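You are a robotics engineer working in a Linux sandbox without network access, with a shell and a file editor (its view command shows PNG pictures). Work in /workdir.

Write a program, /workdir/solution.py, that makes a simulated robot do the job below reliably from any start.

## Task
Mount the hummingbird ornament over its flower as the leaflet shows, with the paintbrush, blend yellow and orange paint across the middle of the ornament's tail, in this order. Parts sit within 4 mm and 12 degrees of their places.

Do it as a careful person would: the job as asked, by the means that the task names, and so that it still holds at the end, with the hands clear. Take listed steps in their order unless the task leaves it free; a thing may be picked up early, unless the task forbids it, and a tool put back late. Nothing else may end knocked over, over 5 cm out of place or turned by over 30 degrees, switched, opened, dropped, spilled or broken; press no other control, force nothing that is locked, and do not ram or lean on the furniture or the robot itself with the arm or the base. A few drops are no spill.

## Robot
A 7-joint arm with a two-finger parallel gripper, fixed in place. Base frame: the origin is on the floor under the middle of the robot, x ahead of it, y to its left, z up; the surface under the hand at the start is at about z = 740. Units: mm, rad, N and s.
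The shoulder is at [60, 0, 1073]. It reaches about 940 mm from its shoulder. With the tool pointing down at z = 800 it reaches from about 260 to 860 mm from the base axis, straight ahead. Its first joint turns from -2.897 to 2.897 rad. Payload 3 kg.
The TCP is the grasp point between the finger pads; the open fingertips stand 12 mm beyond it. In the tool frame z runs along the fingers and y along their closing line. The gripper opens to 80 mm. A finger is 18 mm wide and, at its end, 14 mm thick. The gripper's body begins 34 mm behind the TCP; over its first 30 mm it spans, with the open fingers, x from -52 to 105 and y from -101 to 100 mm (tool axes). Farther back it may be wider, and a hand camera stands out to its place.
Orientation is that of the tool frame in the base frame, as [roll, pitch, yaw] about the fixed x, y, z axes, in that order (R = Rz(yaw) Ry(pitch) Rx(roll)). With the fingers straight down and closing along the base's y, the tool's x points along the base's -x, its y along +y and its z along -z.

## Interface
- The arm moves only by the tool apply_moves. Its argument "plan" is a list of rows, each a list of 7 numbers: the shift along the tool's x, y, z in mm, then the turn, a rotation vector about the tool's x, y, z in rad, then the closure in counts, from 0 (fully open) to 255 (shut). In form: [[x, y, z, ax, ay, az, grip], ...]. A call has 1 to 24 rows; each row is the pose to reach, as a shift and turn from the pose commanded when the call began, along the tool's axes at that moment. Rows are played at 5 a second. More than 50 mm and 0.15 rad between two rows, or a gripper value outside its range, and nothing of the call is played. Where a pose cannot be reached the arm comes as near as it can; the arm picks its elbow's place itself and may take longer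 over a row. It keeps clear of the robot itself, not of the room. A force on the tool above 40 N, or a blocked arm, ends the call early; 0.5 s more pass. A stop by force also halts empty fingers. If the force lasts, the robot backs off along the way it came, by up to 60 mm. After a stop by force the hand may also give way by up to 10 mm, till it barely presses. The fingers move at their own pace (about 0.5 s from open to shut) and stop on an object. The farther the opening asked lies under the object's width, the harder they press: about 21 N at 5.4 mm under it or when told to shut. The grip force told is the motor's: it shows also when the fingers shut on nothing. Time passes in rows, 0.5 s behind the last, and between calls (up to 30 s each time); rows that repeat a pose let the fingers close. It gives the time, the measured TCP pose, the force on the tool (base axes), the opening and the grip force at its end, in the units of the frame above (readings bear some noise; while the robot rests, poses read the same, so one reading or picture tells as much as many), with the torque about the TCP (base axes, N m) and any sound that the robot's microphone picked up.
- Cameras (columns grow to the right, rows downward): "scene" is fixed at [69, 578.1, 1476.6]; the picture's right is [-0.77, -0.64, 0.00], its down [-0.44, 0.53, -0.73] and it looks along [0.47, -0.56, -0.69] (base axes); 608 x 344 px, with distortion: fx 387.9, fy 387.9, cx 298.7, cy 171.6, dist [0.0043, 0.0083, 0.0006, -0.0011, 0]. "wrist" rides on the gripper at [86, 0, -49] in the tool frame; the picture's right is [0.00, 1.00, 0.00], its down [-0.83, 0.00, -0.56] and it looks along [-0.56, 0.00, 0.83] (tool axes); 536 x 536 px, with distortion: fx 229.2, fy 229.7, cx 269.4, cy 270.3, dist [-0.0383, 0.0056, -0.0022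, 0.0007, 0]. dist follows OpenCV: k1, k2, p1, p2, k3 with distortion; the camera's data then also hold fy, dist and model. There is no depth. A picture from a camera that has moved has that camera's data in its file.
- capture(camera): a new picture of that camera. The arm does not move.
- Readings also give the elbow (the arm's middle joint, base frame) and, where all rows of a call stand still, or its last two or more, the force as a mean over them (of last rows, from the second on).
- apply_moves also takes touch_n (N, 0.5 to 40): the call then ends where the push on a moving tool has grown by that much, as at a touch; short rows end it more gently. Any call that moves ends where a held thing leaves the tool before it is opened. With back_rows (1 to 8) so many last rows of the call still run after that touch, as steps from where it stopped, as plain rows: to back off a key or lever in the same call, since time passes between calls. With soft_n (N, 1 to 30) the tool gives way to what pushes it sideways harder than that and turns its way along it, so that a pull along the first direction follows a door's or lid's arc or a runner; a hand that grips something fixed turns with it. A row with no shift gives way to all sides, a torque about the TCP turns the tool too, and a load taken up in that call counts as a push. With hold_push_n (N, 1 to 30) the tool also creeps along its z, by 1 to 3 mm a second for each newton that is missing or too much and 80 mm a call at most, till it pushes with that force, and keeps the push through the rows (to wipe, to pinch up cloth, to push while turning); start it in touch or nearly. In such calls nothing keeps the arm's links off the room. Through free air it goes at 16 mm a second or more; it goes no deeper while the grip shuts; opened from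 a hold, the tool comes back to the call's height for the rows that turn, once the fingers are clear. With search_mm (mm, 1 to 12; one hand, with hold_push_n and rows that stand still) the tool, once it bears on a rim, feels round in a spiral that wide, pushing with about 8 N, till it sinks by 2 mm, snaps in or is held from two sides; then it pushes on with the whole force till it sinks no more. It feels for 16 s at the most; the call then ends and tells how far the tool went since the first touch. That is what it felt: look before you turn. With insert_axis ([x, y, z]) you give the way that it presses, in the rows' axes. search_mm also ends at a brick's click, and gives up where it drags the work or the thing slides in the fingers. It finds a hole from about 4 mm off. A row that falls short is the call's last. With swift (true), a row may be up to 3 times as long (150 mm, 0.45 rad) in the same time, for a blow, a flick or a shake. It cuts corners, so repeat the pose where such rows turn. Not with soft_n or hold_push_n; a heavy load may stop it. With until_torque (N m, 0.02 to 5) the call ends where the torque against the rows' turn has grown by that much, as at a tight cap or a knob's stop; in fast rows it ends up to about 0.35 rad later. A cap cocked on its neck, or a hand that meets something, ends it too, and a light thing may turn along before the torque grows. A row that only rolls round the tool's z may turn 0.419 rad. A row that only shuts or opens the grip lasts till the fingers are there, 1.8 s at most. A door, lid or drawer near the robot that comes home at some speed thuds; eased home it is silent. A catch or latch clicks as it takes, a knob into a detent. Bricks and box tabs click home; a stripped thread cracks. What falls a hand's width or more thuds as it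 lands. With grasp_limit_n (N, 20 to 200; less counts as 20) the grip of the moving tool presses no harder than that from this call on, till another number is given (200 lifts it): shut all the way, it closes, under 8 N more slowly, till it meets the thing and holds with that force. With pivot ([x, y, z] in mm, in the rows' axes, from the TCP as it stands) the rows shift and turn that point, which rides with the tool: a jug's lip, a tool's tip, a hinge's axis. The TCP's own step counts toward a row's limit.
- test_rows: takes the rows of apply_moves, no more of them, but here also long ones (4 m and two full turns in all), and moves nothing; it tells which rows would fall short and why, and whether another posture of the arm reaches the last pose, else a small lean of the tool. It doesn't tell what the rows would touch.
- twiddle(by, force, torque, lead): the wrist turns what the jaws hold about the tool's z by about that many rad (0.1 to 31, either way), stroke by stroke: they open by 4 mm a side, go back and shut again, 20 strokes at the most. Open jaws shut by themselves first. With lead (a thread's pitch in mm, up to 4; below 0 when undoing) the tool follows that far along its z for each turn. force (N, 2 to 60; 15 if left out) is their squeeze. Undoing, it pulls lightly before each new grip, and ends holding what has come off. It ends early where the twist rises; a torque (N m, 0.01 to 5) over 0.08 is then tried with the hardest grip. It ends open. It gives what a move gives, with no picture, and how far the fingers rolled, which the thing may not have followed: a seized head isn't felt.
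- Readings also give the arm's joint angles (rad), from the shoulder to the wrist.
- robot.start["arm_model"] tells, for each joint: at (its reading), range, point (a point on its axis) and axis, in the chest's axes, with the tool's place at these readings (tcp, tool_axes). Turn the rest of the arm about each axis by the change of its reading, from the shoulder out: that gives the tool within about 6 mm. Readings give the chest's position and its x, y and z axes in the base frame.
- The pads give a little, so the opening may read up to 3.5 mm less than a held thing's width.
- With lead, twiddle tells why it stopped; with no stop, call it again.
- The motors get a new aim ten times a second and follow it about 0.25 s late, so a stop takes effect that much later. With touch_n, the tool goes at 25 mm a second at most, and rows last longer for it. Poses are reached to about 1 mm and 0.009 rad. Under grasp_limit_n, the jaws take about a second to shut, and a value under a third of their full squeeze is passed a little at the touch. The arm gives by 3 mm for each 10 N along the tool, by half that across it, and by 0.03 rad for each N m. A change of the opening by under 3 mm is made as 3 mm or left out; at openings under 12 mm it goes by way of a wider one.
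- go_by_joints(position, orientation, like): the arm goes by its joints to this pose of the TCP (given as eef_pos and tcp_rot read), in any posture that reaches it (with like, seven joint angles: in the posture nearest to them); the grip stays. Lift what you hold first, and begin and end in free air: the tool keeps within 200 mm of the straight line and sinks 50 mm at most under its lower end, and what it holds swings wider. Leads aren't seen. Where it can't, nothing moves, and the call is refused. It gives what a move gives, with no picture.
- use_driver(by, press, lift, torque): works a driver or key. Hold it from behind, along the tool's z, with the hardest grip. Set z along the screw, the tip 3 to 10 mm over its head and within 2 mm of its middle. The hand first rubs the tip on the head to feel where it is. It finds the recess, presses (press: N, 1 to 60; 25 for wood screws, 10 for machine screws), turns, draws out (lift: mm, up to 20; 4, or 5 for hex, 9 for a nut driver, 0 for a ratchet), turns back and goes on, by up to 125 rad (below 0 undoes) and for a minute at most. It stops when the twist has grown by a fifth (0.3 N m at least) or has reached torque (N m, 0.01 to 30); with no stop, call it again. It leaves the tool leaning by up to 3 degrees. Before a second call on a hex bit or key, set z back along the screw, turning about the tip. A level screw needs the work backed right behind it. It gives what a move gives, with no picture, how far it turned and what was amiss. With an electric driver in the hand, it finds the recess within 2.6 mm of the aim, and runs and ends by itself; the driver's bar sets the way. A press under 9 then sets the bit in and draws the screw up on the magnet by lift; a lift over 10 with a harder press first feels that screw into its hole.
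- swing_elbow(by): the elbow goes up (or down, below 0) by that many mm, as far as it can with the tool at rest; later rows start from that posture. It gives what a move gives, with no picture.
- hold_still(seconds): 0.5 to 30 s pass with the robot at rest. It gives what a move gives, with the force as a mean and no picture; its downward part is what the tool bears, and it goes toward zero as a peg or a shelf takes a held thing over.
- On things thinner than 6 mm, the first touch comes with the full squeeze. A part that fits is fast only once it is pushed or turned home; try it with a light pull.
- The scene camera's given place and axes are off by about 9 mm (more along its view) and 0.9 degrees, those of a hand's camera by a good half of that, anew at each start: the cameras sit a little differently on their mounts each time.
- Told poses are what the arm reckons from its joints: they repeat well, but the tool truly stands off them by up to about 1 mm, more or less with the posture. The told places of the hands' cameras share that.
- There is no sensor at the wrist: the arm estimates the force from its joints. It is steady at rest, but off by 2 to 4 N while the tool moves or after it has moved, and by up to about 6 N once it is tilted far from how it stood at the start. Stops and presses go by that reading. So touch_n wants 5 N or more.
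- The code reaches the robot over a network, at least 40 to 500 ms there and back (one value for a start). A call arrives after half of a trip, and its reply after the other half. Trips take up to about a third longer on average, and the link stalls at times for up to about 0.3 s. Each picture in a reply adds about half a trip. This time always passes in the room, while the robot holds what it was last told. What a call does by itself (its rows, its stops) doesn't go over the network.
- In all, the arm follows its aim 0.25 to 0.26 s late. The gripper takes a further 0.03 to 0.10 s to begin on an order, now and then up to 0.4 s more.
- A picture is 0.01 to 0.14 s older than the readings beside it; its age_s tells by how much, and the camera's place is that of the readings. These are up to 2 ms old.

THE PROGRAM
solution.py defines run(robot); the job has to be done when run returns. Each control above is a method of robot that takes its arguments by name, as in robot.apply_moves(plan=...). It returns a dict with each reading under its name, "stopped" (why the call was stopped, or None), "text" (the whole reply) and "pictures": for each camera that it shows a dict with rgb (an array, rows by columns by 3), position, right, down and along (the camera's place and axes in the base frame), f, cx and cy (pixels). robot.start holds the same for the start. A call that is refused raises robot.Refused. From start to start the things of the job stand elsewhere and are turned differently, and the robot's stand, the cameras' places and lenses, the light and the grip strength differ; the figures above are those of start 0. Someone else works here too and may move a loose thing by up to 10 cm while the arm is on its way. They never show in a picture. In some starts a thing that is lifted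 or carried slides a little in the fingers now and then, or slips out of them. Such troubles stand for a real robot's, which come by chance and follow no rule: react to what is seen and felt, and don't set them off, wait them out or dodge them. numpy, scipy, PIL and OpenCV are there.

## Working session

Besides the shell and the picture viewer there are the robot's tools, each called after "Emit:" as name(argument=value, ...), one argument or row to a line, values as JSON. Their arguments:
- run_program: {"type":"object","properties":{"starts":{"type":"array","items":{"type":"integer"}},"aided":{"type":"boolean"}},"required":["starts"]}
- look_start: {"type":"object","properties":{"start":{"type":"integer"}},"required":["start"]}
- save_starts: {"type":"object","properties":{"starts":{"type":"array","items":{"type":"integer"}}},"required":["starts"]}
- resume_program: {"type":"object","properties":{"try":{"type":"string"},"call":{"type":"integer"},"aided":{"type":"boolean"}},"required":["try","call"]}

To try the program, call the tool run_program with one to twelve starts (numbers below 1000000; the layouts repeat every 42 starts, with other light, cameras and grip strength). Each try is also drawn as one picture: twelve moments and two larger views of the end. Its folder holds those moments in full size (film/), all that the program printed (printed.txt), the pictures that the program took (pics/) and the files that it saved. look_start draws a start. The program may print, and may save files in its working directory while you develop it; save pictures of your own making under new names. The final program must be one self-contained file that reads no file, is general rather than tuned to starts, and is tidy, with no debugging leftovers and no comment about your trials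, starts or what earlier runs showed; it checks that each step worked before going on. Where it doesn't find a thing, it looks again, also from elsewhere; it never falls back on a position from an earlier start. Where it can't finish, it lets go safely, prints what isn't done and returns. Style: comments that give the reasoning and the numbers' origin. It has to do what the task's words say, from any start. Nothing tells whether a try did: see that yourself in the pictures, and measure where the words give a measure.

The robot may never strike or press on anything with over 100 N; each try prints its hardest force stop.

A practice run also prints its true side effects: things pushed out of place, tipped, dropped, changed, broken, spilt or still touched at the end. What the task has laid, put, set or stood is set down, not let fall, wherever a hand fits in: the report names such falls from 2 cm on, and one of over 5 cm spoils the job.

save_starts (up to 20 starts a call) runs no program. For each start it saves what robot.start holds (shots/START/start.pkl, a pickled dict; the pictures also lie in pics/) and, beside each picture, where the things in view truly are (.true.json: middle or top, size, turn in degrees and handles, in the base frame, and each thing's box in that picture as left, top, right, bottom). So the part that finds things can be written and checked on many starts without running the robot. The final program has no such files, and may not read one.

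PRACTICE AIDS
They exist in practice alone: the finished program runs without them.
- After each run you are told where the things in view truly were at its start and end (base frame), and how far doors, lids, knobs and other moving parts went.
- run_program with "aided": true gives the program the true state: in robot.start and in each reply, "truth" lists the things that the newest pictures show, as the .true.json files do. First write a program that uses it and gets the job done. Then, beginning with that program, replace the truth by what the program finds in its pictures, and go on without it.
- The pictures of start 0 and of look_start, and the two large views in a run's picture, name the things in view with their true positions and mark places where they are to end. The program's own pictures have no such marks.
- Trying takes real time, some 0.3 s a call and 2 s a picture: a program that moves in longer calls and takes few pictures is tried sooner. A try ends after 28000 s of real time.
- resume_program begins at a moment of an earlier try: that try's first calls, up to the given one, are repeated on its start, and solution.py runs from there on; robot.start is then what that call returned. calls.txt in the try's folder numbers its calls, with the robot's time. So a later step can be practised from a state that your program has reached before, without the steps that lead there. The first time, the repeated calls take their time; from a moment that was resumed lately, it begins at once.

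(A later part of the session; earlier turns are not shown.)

View /workdir/dev/a.png

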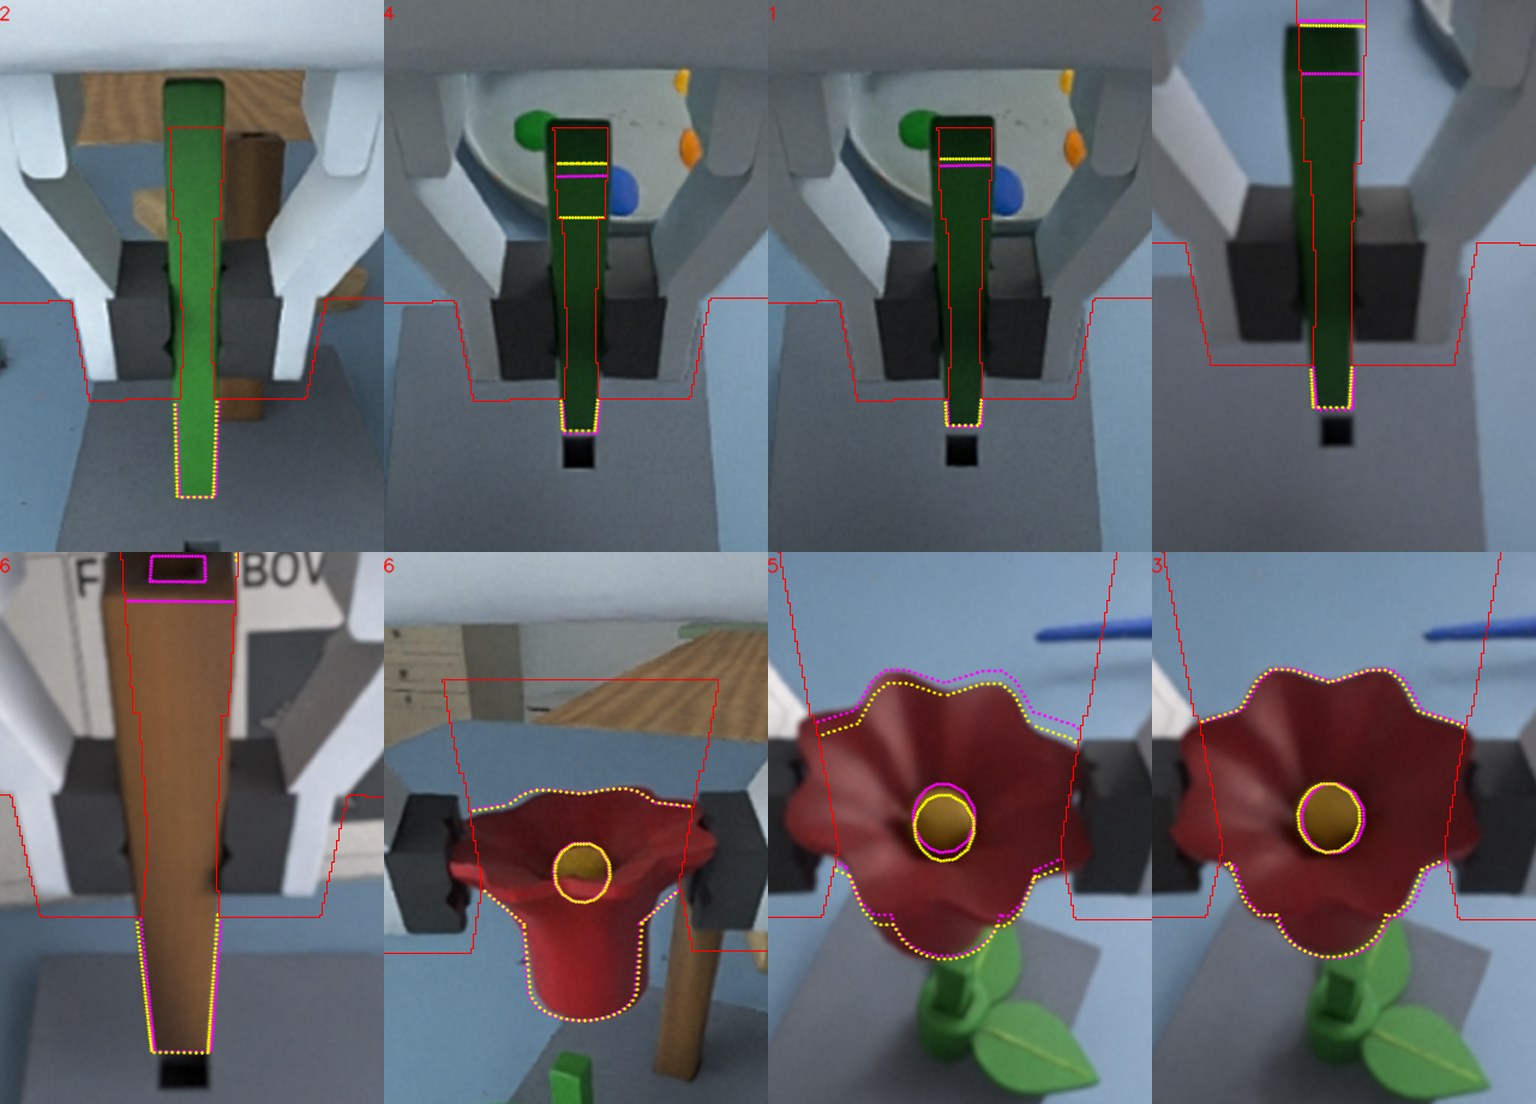

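```bash
cd /workdir && ls -la . src dev runs && cat build.sh && wc -l src/*.py
```

```text
.:
total 132
drwxr-xr-x  8 agent agent  4096 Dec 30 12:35 .
drwxr-xr-x 22 root  root   4096 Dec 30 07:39 ..
-rwxr-xr-x  1 agent agent   219 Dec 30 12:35 build.sh
drwxr-xr-x  2 agent agent  4096 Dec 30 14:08 dev
drwxr-xr-x  2 agent agent  4096 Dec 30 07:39 pics
drwxr-xr-x 18 agent agent  4096 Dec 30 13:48 runs
drwxr-xr-x 46 agent agent  4096 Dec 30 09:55 shots
-rw-r--r--  1 agent agent 97564 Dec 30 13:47 solution.py
drwxr-xr-x  2 agent agent  4096 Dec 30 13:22 src
drwxr-xr-x  3 agent agent  4096 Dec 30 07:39 start0

dev:
total 5992
drwxr-xr-x 2 agent agent    4096 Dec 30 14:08 .
drwxr-xr-x 8 agent agent    4096 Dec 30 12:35 ..
-rw-r--r-- 1 agent agent 1774465 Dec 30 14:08 a.png
-rw-r--r-- 1 agent agent 2212906 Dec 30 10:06 b.png
-rw-r--r-- 1 agent agent    2170 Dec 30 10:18 b1.py
-rw-r--r-- 1 agent agent    4308 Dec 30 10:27 b2.py
-rw-r--r-- 1 agent agent     659 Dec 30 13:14 b3.py
-rw-r--r-- 1 agent agent    1029 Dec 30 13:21 b4.py
-rw-r--r-- 1 agent agent    1180 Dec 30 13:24 b5.py
-rw-r--r-- 1 agent agent    1221 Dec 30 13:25 b5l.py
-rw-r--r-- 1 agent agent    2599 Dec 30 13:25 b6.py
-rw-r--r-- 1 agent agent    2640 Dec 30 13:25 b6l.py
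-rw-r--r-- 1 agent agent    1693 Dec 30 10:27 birdfit.pkl
-rw-r--r-- 1 agent agent    1450 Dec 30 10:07 c1.py
-rw-r--r-- 1 agent agent     639 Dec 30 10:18 c2.py
-rw-r--r-- 1 agent agent    1009 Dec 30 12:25 c3.py
-rw-r--r-- 1 agent agent     817 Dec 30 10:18 cal.pkl
-rw-r--r-- 1 agent agent    1129 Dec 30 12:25 cal3.pkl
-rw-r--r-- 1 agent agent 1875536 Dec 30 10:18 carve.npy
-rw-r--r-- 1 agent agent    1094 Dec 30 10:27 col.py
-rw-r--r-- 1 agent agent    1380 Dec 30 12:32 d1.py
-rw-r--r-- 1 agent agent     708 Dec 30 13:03 d2.py
-rw-r--r-- 1 agent agent     551 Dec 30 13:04 d3.py
-rw-r--r-- 1 agent agent     492 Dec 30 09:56 e1.py
-rw-r--r-- 1 agent agent    1257 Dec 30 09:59 e2.py
-rw-r--r-- 1 agent agent     355 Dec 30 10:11 e3.py
-rw-r--r-- 1 agent agent    1259 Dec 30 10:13 e4.py
-rw-r--r-- 1 agent agent    2129 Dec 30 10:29 e5.py
-rw-r--r-- 1 agent agent     602 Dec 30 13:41 g1.py
-rw-r--r-- 1 agent agent     897 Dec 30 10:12 h1.py
-rw-r--r-- 1 agent agent    1537 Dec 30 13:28 h2.py
-rw-r--r-- 1 agent agent     735 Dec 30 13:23 h3.py
-rw-r--r-- 1 agent agent     608 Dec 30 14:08 h4.py
-rw-r--r-- 1 agent agent    1544 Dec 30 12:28 k1.py
-rw-r--r-- 1 agent agent     714 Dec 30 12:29 k2.py
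-rw-r--r-- 1 agent agent     670 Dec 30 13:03 l1.py
-rw-r--r-- 1 agent agent    4440 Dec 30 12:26 ld.py
-rw-r--r-- 1 agent agent     700 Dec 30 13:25 lin.py
-rw-r--r-- 1 agent agent    1019 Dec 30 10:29 logger.py
-rw-r--r-- 1 agent agent    2134 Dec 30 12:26 m1.py
-rw-r--r-- 1 agent agent    2173 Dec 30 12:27 m2.py
-rw-r--r-- 1 agent agent    1816 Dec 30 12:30 m3.py
-rw-r--r-- 1 agent agent     622 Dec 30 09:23 mont.py
-rw-r--r-- 1 agent agent     984 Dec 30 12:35 p1.py
-rw-r--r-- 1 agent agent    2444 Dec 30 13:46 p2.py
-rw-r--r-- 1 agent agent    1424 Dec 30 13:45 p3.py
-rw-r--r-- 1 agent agent     767 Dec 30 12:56 r1.py
-rw-r--r-- 1 agent agent    1861 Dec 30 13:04 res.py
-rw-r--r-- 1 agent agent     385 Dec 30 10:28 s1.py
-rw-r--r-- 1 agent agent    9931 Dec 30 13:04 state.py
-rw-r--r-- 1 agent agent     508 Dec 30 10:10 t1.py
-rw-r--r-- 1 agent agent     648 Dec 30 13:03 t2.py
-rw-r--r-- 1 agent agent     171 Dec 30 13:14 t3.py
-rw-r--r-- 1 agent agent     811 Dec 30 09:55 tr.py
-rw-r--r-- 1 agent agent    5123 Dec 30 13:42 trace.py
-rw-r--r-- 1 agent agent    3067 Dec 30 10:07 v0.py
-rw-r--r-- 1 agent agent     351 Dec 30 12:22 v1.py
-rw-r--r-- 1 agent agent     508 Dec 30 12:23 v2.py
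-rw-r--r-- 1 agent agent    1310 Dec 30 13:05 v3.py
-rw-r--r-- 1 agent agent     583 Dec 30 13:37 v4.py
-rw-r--r-- 1 agent agent    2315 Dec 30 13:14 x1.py
-rw-r--r-- 1 agent agent    2808 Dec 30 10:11 xarm.py
-rw-r--r-- 1 agent agent    2129 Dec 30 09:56 xlib.py

runs:
total 72
drwxr-xr-x 18 agent agent 4096 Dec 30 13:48 .
drwxr-xr-x  8 agent agent 4096 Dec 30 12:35 ..
drwxr-xr-x  3 agent agent 4096 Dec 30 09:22 002_start1
drwxr-xr-x  4 agent agent 4096 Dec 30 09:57 005_start4
drwxr-xr-x  4 agent agent 4096 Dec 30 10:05 006_start0
drwxr-xr-x  4 agent agent 4096 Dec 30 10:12 007_start4
drwxr-xr-x  4 agent agent 4096 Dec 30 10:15 008_start17
drwxr-xr-x  4 agent agent 4096 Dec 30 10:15 008_start20
drwxr-xr-x  4 agent agent 4096 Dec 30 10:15 008_start21
drwxr-xr-x  4 agent agent 4096 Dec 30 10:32 009_start13
drwxr-xr-x  4 agent agent 4096 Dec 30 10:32 009_start24
drwxr-xr-x  4 agent agent 4096 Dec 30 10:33 009_start3
drwxr-xr-x  4 agent agent 4096 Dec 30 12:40 010_start13
drwxr-xr-x  4 agent agent 4096 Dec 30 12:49 011_start0
drwxr-xr-x  4 agent agent 4096 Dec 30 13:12 012_start0
drwxr-xr-x  4 agent agent 4096 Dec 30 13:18 013_start0
drwxr-xr-x  4 agent agent 4096 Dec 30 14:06 014_start0
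drwxr-xr-x  4 agent agent 4096 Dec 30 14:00 014_start5

src:
total 124
drwxr-xr-x 2 agent agent  4096 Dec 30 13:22 .
drwxr-xr-x 8 agent agent  4096 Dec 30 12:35 ..
-rw-r--r-- 1 agent agent  5823 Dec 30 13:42 10_geom.py
-rw-r--r-- 1 agent agent  5060 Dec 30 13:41 20_room.py
-rw-r--r-- 1 agent agent 11969 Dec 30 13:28 30_vision.py
-rw-r--r-- 1 agent agent 10133 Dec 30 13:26 40_shapes.py
-rw-r--r-- 1 agent agent 10968 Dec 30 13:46 50_colour.py
-rw-r--r-- 1 agent agent  4798 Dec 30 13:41 55_held.py
-rw-r--r-- 1 agent agent  3772 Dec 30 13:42 60_arm.py
-rw-r--r-- 1 agent agent  6205 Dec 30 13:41 70_scene.py
-rw-r--r-- 1 agent agent  9014 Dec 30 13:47 72_grasps.py
-rw-r--r-- 1 agent agent 15324 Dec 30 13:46 75_job.py
-rw-r--r-- 1 agent agent  8962 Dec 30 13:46 80_mount.py
-rw-r--r-- 1 agent agent   413 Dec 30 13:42 90_run.py
#!/bin/sh
# build.sh [final]
cd /workdir
if [ "$1" = final ]; then cat src/[1-9]*.py > solution.py; else cat src/[1-9]*.py dev/trace.py $1 > solution.py; fi
python3 -c "import ast;ast.parse(open('solution.py').read())"
  165 src/10_geom.py
  110 src/20_room.py
  245 src/30_vision.py
  182 src/40_shapes.py
  212 src/50_colour.py
   77 src/55_held.py
   85 src/60_arm.py
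  121 src/70_scene.py
  168 src/72_grasps.py
  302 src/75_job.py
  175 src/80_mount.py
   15 src/90_run.py
 1857 total
```

```bash
cd /workdir && cat src/10_geom.py src/20_room.py src/30_vision.py
```

```text
import collections
import functools
import itertools
import math

import cv2
import numpy as np
from scipy.spatial import ConvexHull, KDTree
from scipy.spatial.transform import Rotation

# Lengths are in mm, angles in rad, and a pose is a 4 x 4 matrix in the base frame.
DEG = math.pi / 180
TABLE = 740.0
X, Y, Z = np.eye(3)


class Setback(Exception):
    """A step did not work out; the caller may look again and retry."""


class Regrip(Setback):
    """The held thing has to be put down and taken anew."""


# ---------------------------------------------------------------------------------------------
# Geometry
# ---------------------------------------------------------------------------------------------

def unit(v):
    v = np.asarray(v, float)
    return v / np.maximum(np.linalg.norm(v, axis=-1, keepdims=True), 1e-12)


def pose(p=(0, 0, 0), rotation=None):
    T = np.eye(4)
    T[:3, 3] = p
    if rotation is not None:
        T[:3, :3] = rotation
    return T


def shift(x=0.0, y=0.0, z=0.0):
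    return pose((x, y, z))


def turn(vector):
    return pose(rotation=cv2.Rodrigues(np.asarray(vector, float))[0])


def inverse(T):
    return pose(-T[:3, :3].T @ T[:3, 3], T[:3, :3].T)


def apply(T, points):
    return np.asarray(points, float) @ T[:3, :3].T + T[:3, 3]


def rotvec(T):
    return Rotation.from_matrix(T[:3, :3]).as_rotvec()


def difference(A, B):
    """Distance and angle between two poses."""
    return np.linalg.norm(A[:3, 3] - B[:3, 3]), np.linalg.norm(rotvec(inverse(A) @ B))


def between(A, B, share):
    T = A @ turn(share * rotvec(inverse(A) @ B))
    T[:3, 3] = A[:3, 3] + share * (B[:3, 3] - A[:3, 3])
    return T


def line(A, B, step, turn_step=0.1):
    """Poses from A (left out) to B, at most a step apart."""
    distance, angle = difference(A, B)
    n = max(1, math.ceil(distance / step), math.ceil(angle / turn_step))
    return [between(A, B, k / n) for k in range(1, n + 1)]


def heading(v):
    return math.atan2(v[1], v[0])


def wrap(angle):
    return (angle + math.pi) % (2 * math.pi) - math.pi


def frame(p, z_axis, y_axis):
    """The pose at p with this z axis and a y axis as near as possible to the given one."""
    z = unit(z_axis)
    x = unit(np.cross(y_axis, z))
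    return pose(p, np.c_[x, np.cross(z, x), z])


# Fingers straight down, camera on the side of the base's -x.
DOWN = pose(rotation=np.diag([-1.0, 1.0, -1.0]))


# ---------------------------------------------------------------------------------------------
# Kinematics. The link lengths are those of robot.start["arm_model"], turned back to zero
# readings. The third joint is held at zero, which is the elbow-up posture.
# ---------------------------------------------------------------------------------------------

SHOULDER = np.array([60.0, 0.0, 1073.0])
UPPER, FORE, ELBOW_OFFSET, WRIST_OFFSET, WRIST_TO_TCP = 316.0, 384.0, 82.5, 88.0, 207.0
# Inside the joints' ranges, and clear of the stretched elbow (0.467) and straight wrist (0).
JOINT_LOW = np.array([-2.6, -1.0, -1.0, 0.55, -2.4, 0.22, -3.55])
JOINT_HIGH = np.array([2.6, 1.65, 1.0, 2.92, 2.4, 3.0, 1.98])
# Work is planned within those limits; corrections and routes may pass them by this much.
JOINT_SLACK = np.array([0.1, 0.1, 0.1, 0.05, 0.1, 0.1, 0.08])


def forward(q):
    T = pose(SHOULDER) @ turn(q[0] * Z) @ turn(q[1] * Y) @ turn(q[2] * Z)
    T = T @ shift(ELBOW_OFFSET, 0, UPPER) @ turn(q[3] * Y) @ shift(-ELBOW_OFFSET, 0, FORE)
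    T = T @ turn(q[4] * Z) @ turn(q[5] * Y) @ shift(-WRIST_OFFSET, 0, WRIST_TO_TCP)
    return T @ turn(q[6] * Z)


def posture(T):
    """Joint angles, elbow and wrist centre for a tool pose; None if it is out of reach.

    The wrist centre stands off the tool's axis towards the forearm, and the forearm's
    direction follows from the wrist centre, so the two are iterated."""
    upper, fore = math.hypot(UPPER, ELBOW_OFFSET), math.hypot(FORE, ELBOW_OFFSET)
    upper_kink, fore_kink = math.atan2(ELBOW_OFFSET, UPPER), math.atan2(ELBOW_OFFSET, FORE)
    z = T[:3, 2]
    hub = T[:3, 3] - WRIST_TO_TCP * z - SHOULDER
    side = -unit(hub - (hub @ z) * z)
    for _ in range(20):
        wrist = hub + WRIST_OFFSET * side
        reach, q1 = np.linalg.norm(wrist), heading(wrist)
        cosine = (reach ** 2 - upper ** 2 - fore ** 2) / (2 * upper * fore)
        bend = math.acos(max(-1.0, min(1.0, cosine)))
        lean = (math.acos(wrist[2] / reach)
                - math.atan2(fore * math.sin(bend), upper + fore * math.cos(bend)))
        q2, q4 = lean - upper_kink, bend + upper_kink + fore_kink
        out = np.array([math.cos(q1), math.sin(q1), 0.0])
        forearm = math.sin(q2 + q4) * out + math.cos(q2 + q4) * Z
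        change = -unit(forearm - (forearm @ z) * z) - side
        if change @ change < 1e-8:
            break
        side = unit(side + 0.8 * change)
    else:
        return None
    across = np.array([-out[1], out[0], 0.0])
    q5 = math.atan2(z @ across, z @ (math.cos(q2 + q4) * out - math.sin(q2 + q4) * Z))
    q6 = math.acos(max(-1.0, min(1.0, forearm @ z)))
    middle = (JOINT_LOW[6] + JOINT_HIGH[6]) / 2
    q7 = middle + wrap(math.atan2(-side @ T[:3, 1], side @ T[:3, 0]) - middle)
    q = np.array([q1, q2, 0.0, q4, q5, q6, q7])
    if (q < JOINT_LOW - JOINT_SLACK).any() or (q > JOINT_HIGH + JOINT_SLACK).any():
        return None
    return q, SHOULDER + upper * (math.sin(lean) * out + math.cos(lean) * Z), SHOULDER + wrist


def strain(T):
    """Grows from zero as a pose nears a joint's end, the stretched elbow or a straight wrist."""
    found = posture(T)
    if found is None:
        return math.inf
    q = found[0]
    margin = np.minimum(q - JOINT_LOW, JOINT_HIGH - q)
    return float(np.sum(np.maximum(0, 1 - margin / 0.35) ** 2) + 0.2 * max(0.0, abs(q[4]) - 0.8)
                 + 10 * (margin < 0).any())


# ---------------------------------------------------------------------------------------------
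# Keeping clear. Things are clouds of surface points, the hand is a set of boxes in the tool
# frame (low and high corner, from its outline in the scene camera), the arm a few capsules.
# ---------------------------------------------------------------------------------------------

HAND_BOXES = [[(-23, -102, -108), (23, 102, -34)],     # body
              [(-53, -17, -80), (-23, 17, -38)],       # block on its back
              [(23, -8, -95), (72, 8, -62)],           # camera stalk
              [(70, -15, -76), (106, 15, -44)],        # camera
              [(-46, -90, -150), (46, 100, -100)]]     # last link with its lug and cable
CORNER_BITS = np.array([[i, j, k] for i in (0, 1) for j in (0, 1) for k in (0, 1)])


def finger_boxes(gap):
    boxes = []
    for low, high in [((-9, gap / 2, -8), (9, gap / 2 + 14, 12)),
                      ((-11, gap / 2 + 1, -34), (11, gap / 2 + 25, -8))]:
        boxes += [[low, high], [(low[0], -high[1], low[2]), (high[0], -low[1], high[2])]]
    return boxes


def box_distance(boxes, points):
    """Least distance of the points from the boxes; below zero where one is inside."""
    if not len(points):
        return 100.0
    boxes = np.asarray(boxes, float)
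    out = np.maximum(boxes[:, None, 0] - points, points - boxes[:, None, 1])
    return (np.linalg.norm(np.maximum(out, 0), axis=2) + np.minimum(out.max(2), 0)).min()


def height_of(boxes, T):
    """Height of the boxes' lowest corner over the table."""
    boxes = np.asarray(boxes, float)
    corners = boxes[:, :1] + CORNER_BITS * (boxes[:, 1:] - boxes[:, :1])
    return apply(T, corners)[..., 2].min() - TABLE


def capsule_distance(a, b, radius, points):
    distance = min(a[2], b[2]) - TABLE
    if len(points):
        share = np.clip((points - a) @ (b - a) / ((b - a) @ (b - a)), 0, 1)
        distance = min(distance, np.linalg.norm(points - a - share[:, None] * (b - a), axis=1).min())
    return distance - radius


def clearance(T, gap, points, load=None, table_under_fingers=True):
    """The least room around hand, arm and load; -inf where the pose is out of reach.

    load is the held thing's (shape, pose in the tool frame)."""
    found = posture(T)
    if found is None:
        return -math.inf
    _, elbow, wrist = found
    local = apply(inverse(T), points)
    local = local[(np.abs(local - (25, 0, -30)) < (140, 150, 170)).all(1)]
    fingers = finger_boxes(gap)
    room = [box_distance(HAND_BOXES + fingers, local),
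            height_of(HAND_BOXES + (fingers if table_under_fingers else []), T)]
    if load is not None:
        shape, grip = load
        room += [box_distance(shape.boxes, apply(inverse(grip), local)),
                 apply(T @ grip, shape.corners)[:, 2].min() - TABLE]
    hub = T[:3, 3] - WRIST_TO_TCP * T[:3, 2]
    # The forearm's shell passes the wrist on one side, up to 130 mm from its centre.
    aside = 72 * unit(np.cross(T[:3, 2], wrist - hub))
    high = points[points[:, 2] > min(hub[2], wrist[2]) - 170]
    for a, b, radius in [(hub + 60 * T[:3, 2], hub - 45 * T[:3, 2], 50),
                         (wrist - aside, wrist + aside, 58), (wrist, elbow, 70),
                         (wrist - aside, elbow, 55), (wrist + aside, elbow, 55)]:
        room.append(capsule_distance(a, b, radius, high))
    return min(room)


def joint_path(start, goal):
    """Tool poses along the straight way between two postures, a row's length apart."""
    poses, last = [], forward(start)
    for share in np.linspace(0, 1, 2 + int(40 * np.abs(goal - start).max())):
        T = forward(start + share * (goal - start))
        distance, angle = difference(last, T)
        if distance > 24 or angle > 0.09:
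            poses.append(T)
            last = T
    return poses + [forward(goal)]


def find_route(start, goal, room):
    """Poses that lead from start to goal with room(pose) to spare all the way; None if none do.

    The way is up, across and down, as low as it may be. Where that is blocked, as by the
    leaflet, it goes by a pose drawn in towards the robot."""
    def ramp(T, height):
        top = shift(z=max(0.0, height - T[2, 3])) @ T
        poses = line(T, top, 20) if top[2, 3] > T[2, 3] else []
        least = min(room(T), 12) - 2.5
        return (top, poses) if room(top) >= 18 and all(room(P) >= least for P in poses) else (None, [])

    for drawn_in in (False, True):
        for height in (0, 830, 870, 910, 950, 1000, 1060):
            (a, up), (b, down) = ramp(start, height), ramp(goal, height)
            if a is None or b is None:
                continue
            stops = [posture(a)[0], posture(b)[0]]
            if drawn_in:
                stops[1:1] = [np.array([q[0], 0, 0, 2.0, 0, 1.14, q[6]]) for q in stops]
            across = [T for p, q in zip(stops, stops[1:]) for T in joint_path(p, q)]
            if all(room(T) >= 18 for T in across):
                return up + across + down[-2::-1] + ([goal] if down else [])
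    return None


# ---------------------------------------------------------------------------------------------
# Pictures
# ---------------------------------------------------------------------------------------------

class Mount:
    """Where a camera is said to sit on the hand, and how it truly stands off that place."""

    def __init__(self, told):
        self.told = told
        self.error = np.eye(4)
        self.calibrated = False
        self.table_colour = None


def told_camera(picture):
    axes = np.c_[picture["right"], picture["down"], picture["along"]]
    return pose(picture["position"], Rotation.from_matrix(axes).as_matrix())


class View:
    """One picture with its camera. gap is the fingers' opening; None for the fixed camera."""

    def __init__(self, picture, mount, gap=None):
        self.rgb = np.asarray(picture["rgb"])
        self.image = cv2.GaussianBlur(self.rgb.astype(np.float32), (0, 0), 0.6)
        self.told, self.mount, self.gap = told_camera(picture), mount, gap
        self.focal = np.array([picture["f"], picture.get("fy", picture["f"])])
        self.centre = np.array([picture["cx"], picture["cy"]])
        self.dist = np.array(picture.get("dist", np.zeros(5)), float)
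        self.maps = {}

    @property
    def camera(self):
        return self.told @ self.mount.error

    @property
    def tool(self):
        """The tool's pose; the camera's told place is steadier than the eef_pos reading."""
        return self.told @ inverse(self.mount.told)

    def project(self, points, camera=None):
        local = apply(inverse(self.camera if camera is None else camera), points)
        flat = np.clip(local[..., :2] / np.maximum(local[..., 2:], 1.0), -1.9, 1.9)
        x, y = flat[..., 0], flat[..., 1]
        k1, k2, p1, p2, k3 = self.dist
        r = x * x + y * y
        radial = 1 + r * (k1 + r * (k2 + r * k3))
        return np.stack([x * radial + 2 * p1 * x * y + p2 * (r + 2 * x * x),
                         y * radial + p1 * (r + 2 * y * y) + 2 * p2 * x * y],
                        -1) * self.focal + self.centre

    def rays(self, pixels):
        K = np.array([[self.focal[0], 0, self.centre[0]], [0, self.focal[1], self.centre[1]], Z])
        flat = cv2.undistortPoints(np.asarray(pixels, float).reshape(-1, 1, 2), K, self.dist)[:, 0]
        return unit(np.c_[flat, np.ones(len(flat))] @ self.camera[:3, :3].T)

    def on_plane(self, pixels, z):
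        rays, origin = self.rays(pixels), self.camera[:3, 3]
        return origin + rays * ((z - origin[2]) / np.minimum(rays[:, 2], -1e-3))[:, None]

    def silhouette(self, pieces, T):
        mask = np.zeros(self.rgb.shape[:2], np.uint8)
        for piece in pieces:
            hull = cv2.convexHull(np.round(16 * self.project(apply(T, piece))).astype(np.int32))
            cv2.fillConvexPoly(mask, hull, 1, shift=4)
        return mask

    def unhidden(self):
        """1 where the picture shows the room rather than the hand."""
        key = ("unhidden", self.mount.calibrated)
        if key not in self.maps:
            hidden = np.zeros(self.rgb.shape[:2], np.uint8)
            if self.gap is not None:
                boxes = np.array(finger_boxes(self.gap), float)
                corners = boxes[:, :1] + CORNER_BITS * (boxes[:, 1:] - boxes[:, :1])
                hidden = self.silhouette(corners, self.tool)
                hidden[int(self.project(apply(self.tool, (20, 0, -32)))[1]):] = 1
                # An uncalibrated camera may be 10 mm off, 25 px at the fingers' distance.
                width = 5 if self.mount.calibrated else 51
                hidden = cv2.dilate(hidden, np.ones((width, width), np.uint8))
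            hidden[:3] = hidden[-3:] = hidden[:, :3] = hidden[:, -3:] = 1
            self.maps[key] = 1.0 - hidden.astype(np.float32)
        return self.maps[key]


def sample(image, pixels, method=cv2.INTER_LINEAR):
    """The image's values at pixels of any shape (..., 2); zero outside."""
    flat = np.asarray(pixels, np.float32).reshape(-1, 2)
    padded = np.resize(flat, (len(flat) // 1024 + 1, 1024, 2))      # remap wants a 2-D grid
    values = cv2.remap(image, padded, None, method).reshape((-1,) + image.shape[2:])
    return values[:len(flat)].reshape(np.shape(pixels)[:-1] + image.shape[2:])


# ---------------------------------------------------------------------------------------------
# Fitting shapes to pictures. A shape is a union of convex pieces, so its outline in a picture
# is made of the pieces' convex hulls; marks are flat openings in its top faces.
# ---------------------------------------------------------------------------------------------

def rim(pixels, points, spacing):
    """Points along the convex hull of a projected piece, with the outward normals there."""
    order = cv2.convexHull(pixels.astype(np.float32), returnPoints=False)[:, 0]
    after = np.roll(order, -1)
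    edges = pixels[after] - pixels[order]
    lengths = np.linalg.norm(edges, axis=1) + 1e-9
    ends = np.cumsum(lengths)
    along = np.arange(spacing / 2, ends[-1], spacing)
    k = np.searchsorted(ends, along)
    share = (1 - (ends[k] - along) / lengths[k])[:, None]
    normals = unit(np.c_[edges[:, 1], -edges[:, 0]])
    return (points[order[k]] * (1 - share) + points[after[k]] * share, normals[k],
            (normals, (normals * pixels[order]).sum(1)))


def contour(view, pieces, T, spacing=2.0):
    """Points of the pieces' joint silhouette (in their frame), its normals in the picture, and
    the number of each point's piece."""
    rims = [rim(view.project(apply(T, piece)), piece, spacing) for piece in pieces]
    owner = np.concatenate([np.full(len(r[0]), k) for k, r in enumerate(rims)])
    points, normals = np.vstack([r[0] for r in rims]), np.vstack([r[1] for r in rims])
    outside = view.project(apply(T, points)) + 1.5 * normals
    keep = np.ones(len(points), bool)
    for k, (_, _, (sides, offsets)) in enumerate(rims):
        keep &= (owner == k) | ((outside @ sides.T - offsets).max(1) > 0)
    return points[keep], normals[keep], owner[keep]


def in_sight(view, points, hidden_by=()):
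    """Which points neither the hand nor one of the things (shape, pose) in hidden_by covers."""
    seen = sample(view.unhidden(), view.project(points)) > 0.99
    for shape, T in hidden_by:
        seen &= ~shape.hides(T, view.camera[:3, 3], points)
    return seen


def outline(view, shape, T, hidden_by=(), spacing=2.0):
    """The points of silhouette and marks that are in sight, and their normals in the picture."""
    points, normals, owner = contour(view, shape.pieces, T, spacing)
    points, normals = points[owner < shape.outlined], normals[owner < shape.outlined]
    eye = apply(inverse(T), view.camera[:3, 3])
    for mark in shape.marks:
        if unit(eye - mark.mean(0))[2] > 0.35:
            more, more_normals, _ = rim(view.project(apply(T, mark)), mark, spacing / 2)
            points, normals = np.vstack([points, more]), np.vstack([normals, more_normals])
    seen = in_sight(view, apply(T, points), hidden_by)
    return points[seen], normals[seen]


def find_edges(view, pixels, normals, reach):
    """How far along each normal the strongest nearby colour step lies, and whether there is one."""
    steps = np.arange(-reach - 1, reach + 1.01, 0.25)
    lines = pixels[:, None] + steps[:, None] * normals[:, None]
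    across = (normals[:, ::-1] * (1, -1))[:, None]
    profile = sum(sample(view.image, lines + k * across, cv2.INTER_CUBIC) for k in (-0.8, 0, 0.8)) / 3
    slope = np.linalg.norm(profile[:, 4:] - profile[:, :-4], axis=2)
    steps = steps[2:-2]
    peaks = (slope[:, 2:-2] >= slope[:, 1:-3]) & (slope[:, 2:-2] > slope[:, 3:-1])
    nearness = np.exp(-0.5 * (steps[2:-2] / (0.8 * reach)) ** 2)
    best = 2 + np.argmax(np.sqrt(slope[:, 2:-2]) * peaks * nearness, axis=1)
    rows = np.arange(len(pixels))
    left, top, right = (slope[rows, best + k] for k in (-2, 0, 2))
    vertex = np.clip(0.5 * (left - right) / np.minimum(left - 2 * top + right, -1e-6), -1, 1)
    # Grain alone gives slopes of up to about 3 grey levels a pixel.
    return steps[best] + 0.5 * vertex, peaks[rows, best - 2] & (top > 4)


def twist(x):
    return shift(*x[:3]) @ turn(x[3:6])


def adjust(sightings, place, spread, reaches, x=None, also=lambda x: ()):
    """Gauss-Newton fit of parameters to the edges seen, held to zero by their spread.

    sightings lists (view, shape, hidden_by); place(x) gives each one's shape and camera pose.
    also(x) gives further misfits, scaled like pixels.
    Returns the parameters and the share of the outline that has an edge within a pixel."""
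    spread = np.asarray(spread, float)
    free = np.flatnonzero(spread)
    x = np.zeros(len(spread)) if x is None else np.array(x, float)
    support = 0.0
    for reach in reaches:
        marks, count = [], 0
        for (view, shape, hidden_by), (T, camera) in zip(sightings, place(x)):
            points, normals = outline(view, shape, T, hidden_by)
            pixels = view.project(apply(T, points), camera)
            offsets, found = find_edges(view, pixels, normals, reach)
            marks.append((view, points[found], normals[found], ((pixels * normals).sum(1) + offsets)[found]))
            count += len(points)
        edges = sum(len(m[1]) for m in marks)
        if edges < 12:
            return x, 0.0

        def misfit(x):
            return np.concatenate([(view.project(apply(T, points), camera) * normals).sum(1) - seen
                                   for (view, points, normals, seen), (T, camera) in zip(marks, place(x))]
                                  + [also(x)])

        residual = misfit(x)
        jacobian = np.stack([(misfit(x + 1e-4 * np.eye(len(x))[k]) - residual) / 1e-4 for k in free], 1)
        step = np.zeros(len(free))
        for _ in range(6):
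            # Cauchy weights. Neighbouring points share their errors, so each counts as 1.5 px.
            weight = 1 / (1 + ((residual + jacobian @ step) / (0.25 * reach)) ** 2) / 1.5 ** 2
            weight[edges:] = 1 / 1.5 ** 2
            step = -np.linalg.solve((jacobian.T * weight) @ jacobian + np.diag(spread[free] ** -2),
                                    (jacobian.T * weight) @ residual + x[free] / spread[free] ** 2)
        x[free] += step
        support = np.sum(np.abs(residual + jacobian @ step)[:edges] < 1.0) / count
    return x, support


def fit(views, shape, T, spread, about=None, hidden_by=(), reaches=(5, 4, 3, 2, 2), start=None, height=None):
    """Refines a pose. spread: how far it may shift along and turn about the axes of `about`
    (by default the base's axes at the shape's origin); zero holds that freedom fixed.
    start is a first guess of that change, and height one that a touch has told for the origin."""
    about = pose(T[:3, 3]) if about is None else about
    local = inverse(about) @ T

    def place(x):
        return [(about @ twist(x) @ local, view.camera) for view in views]

    def touch(x):
        return [] if height is None else [((about @ twist(x) @ local)[2, 3] - height) / 0.15]

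    x, support = adjust([(view, shape, hidden_by) for view in views], place, spread, reaches, start, touch)
    return about @ twist(x) @ local, support


def calibrate(views, shape, T):
    """Fits the hand camera's true place, together with a known shape standing on the table.

    Each view also gets a small freedom of its own, for the arm's posture-dependent error."""
    mount = views[0].mount
    spread = [6, 6, 10, DEG, DEG, DEG] + [20, 20, 0.4, 0, 0, 0.2]
    spread += [0.3, 0.3, 0.3, 0.08 * DEG, 0.08 * DEG, 0.08 * DEG] * len(views)
    before = mount.error

    def place(x):
        return [(T @ twist(x[6:12]), view.told @ before @ twist(x) @ twist(x[12 + 6 * k:]))
                for k, view in enumerate(views)]

    x, support = adjust([(view, shape, ()) for view in views], place, spread, (12, 9, 6, 4, 3, 2, 2))
    mount.error = before @ twist(x)
    return T @ twist(x[6:12]), support
```

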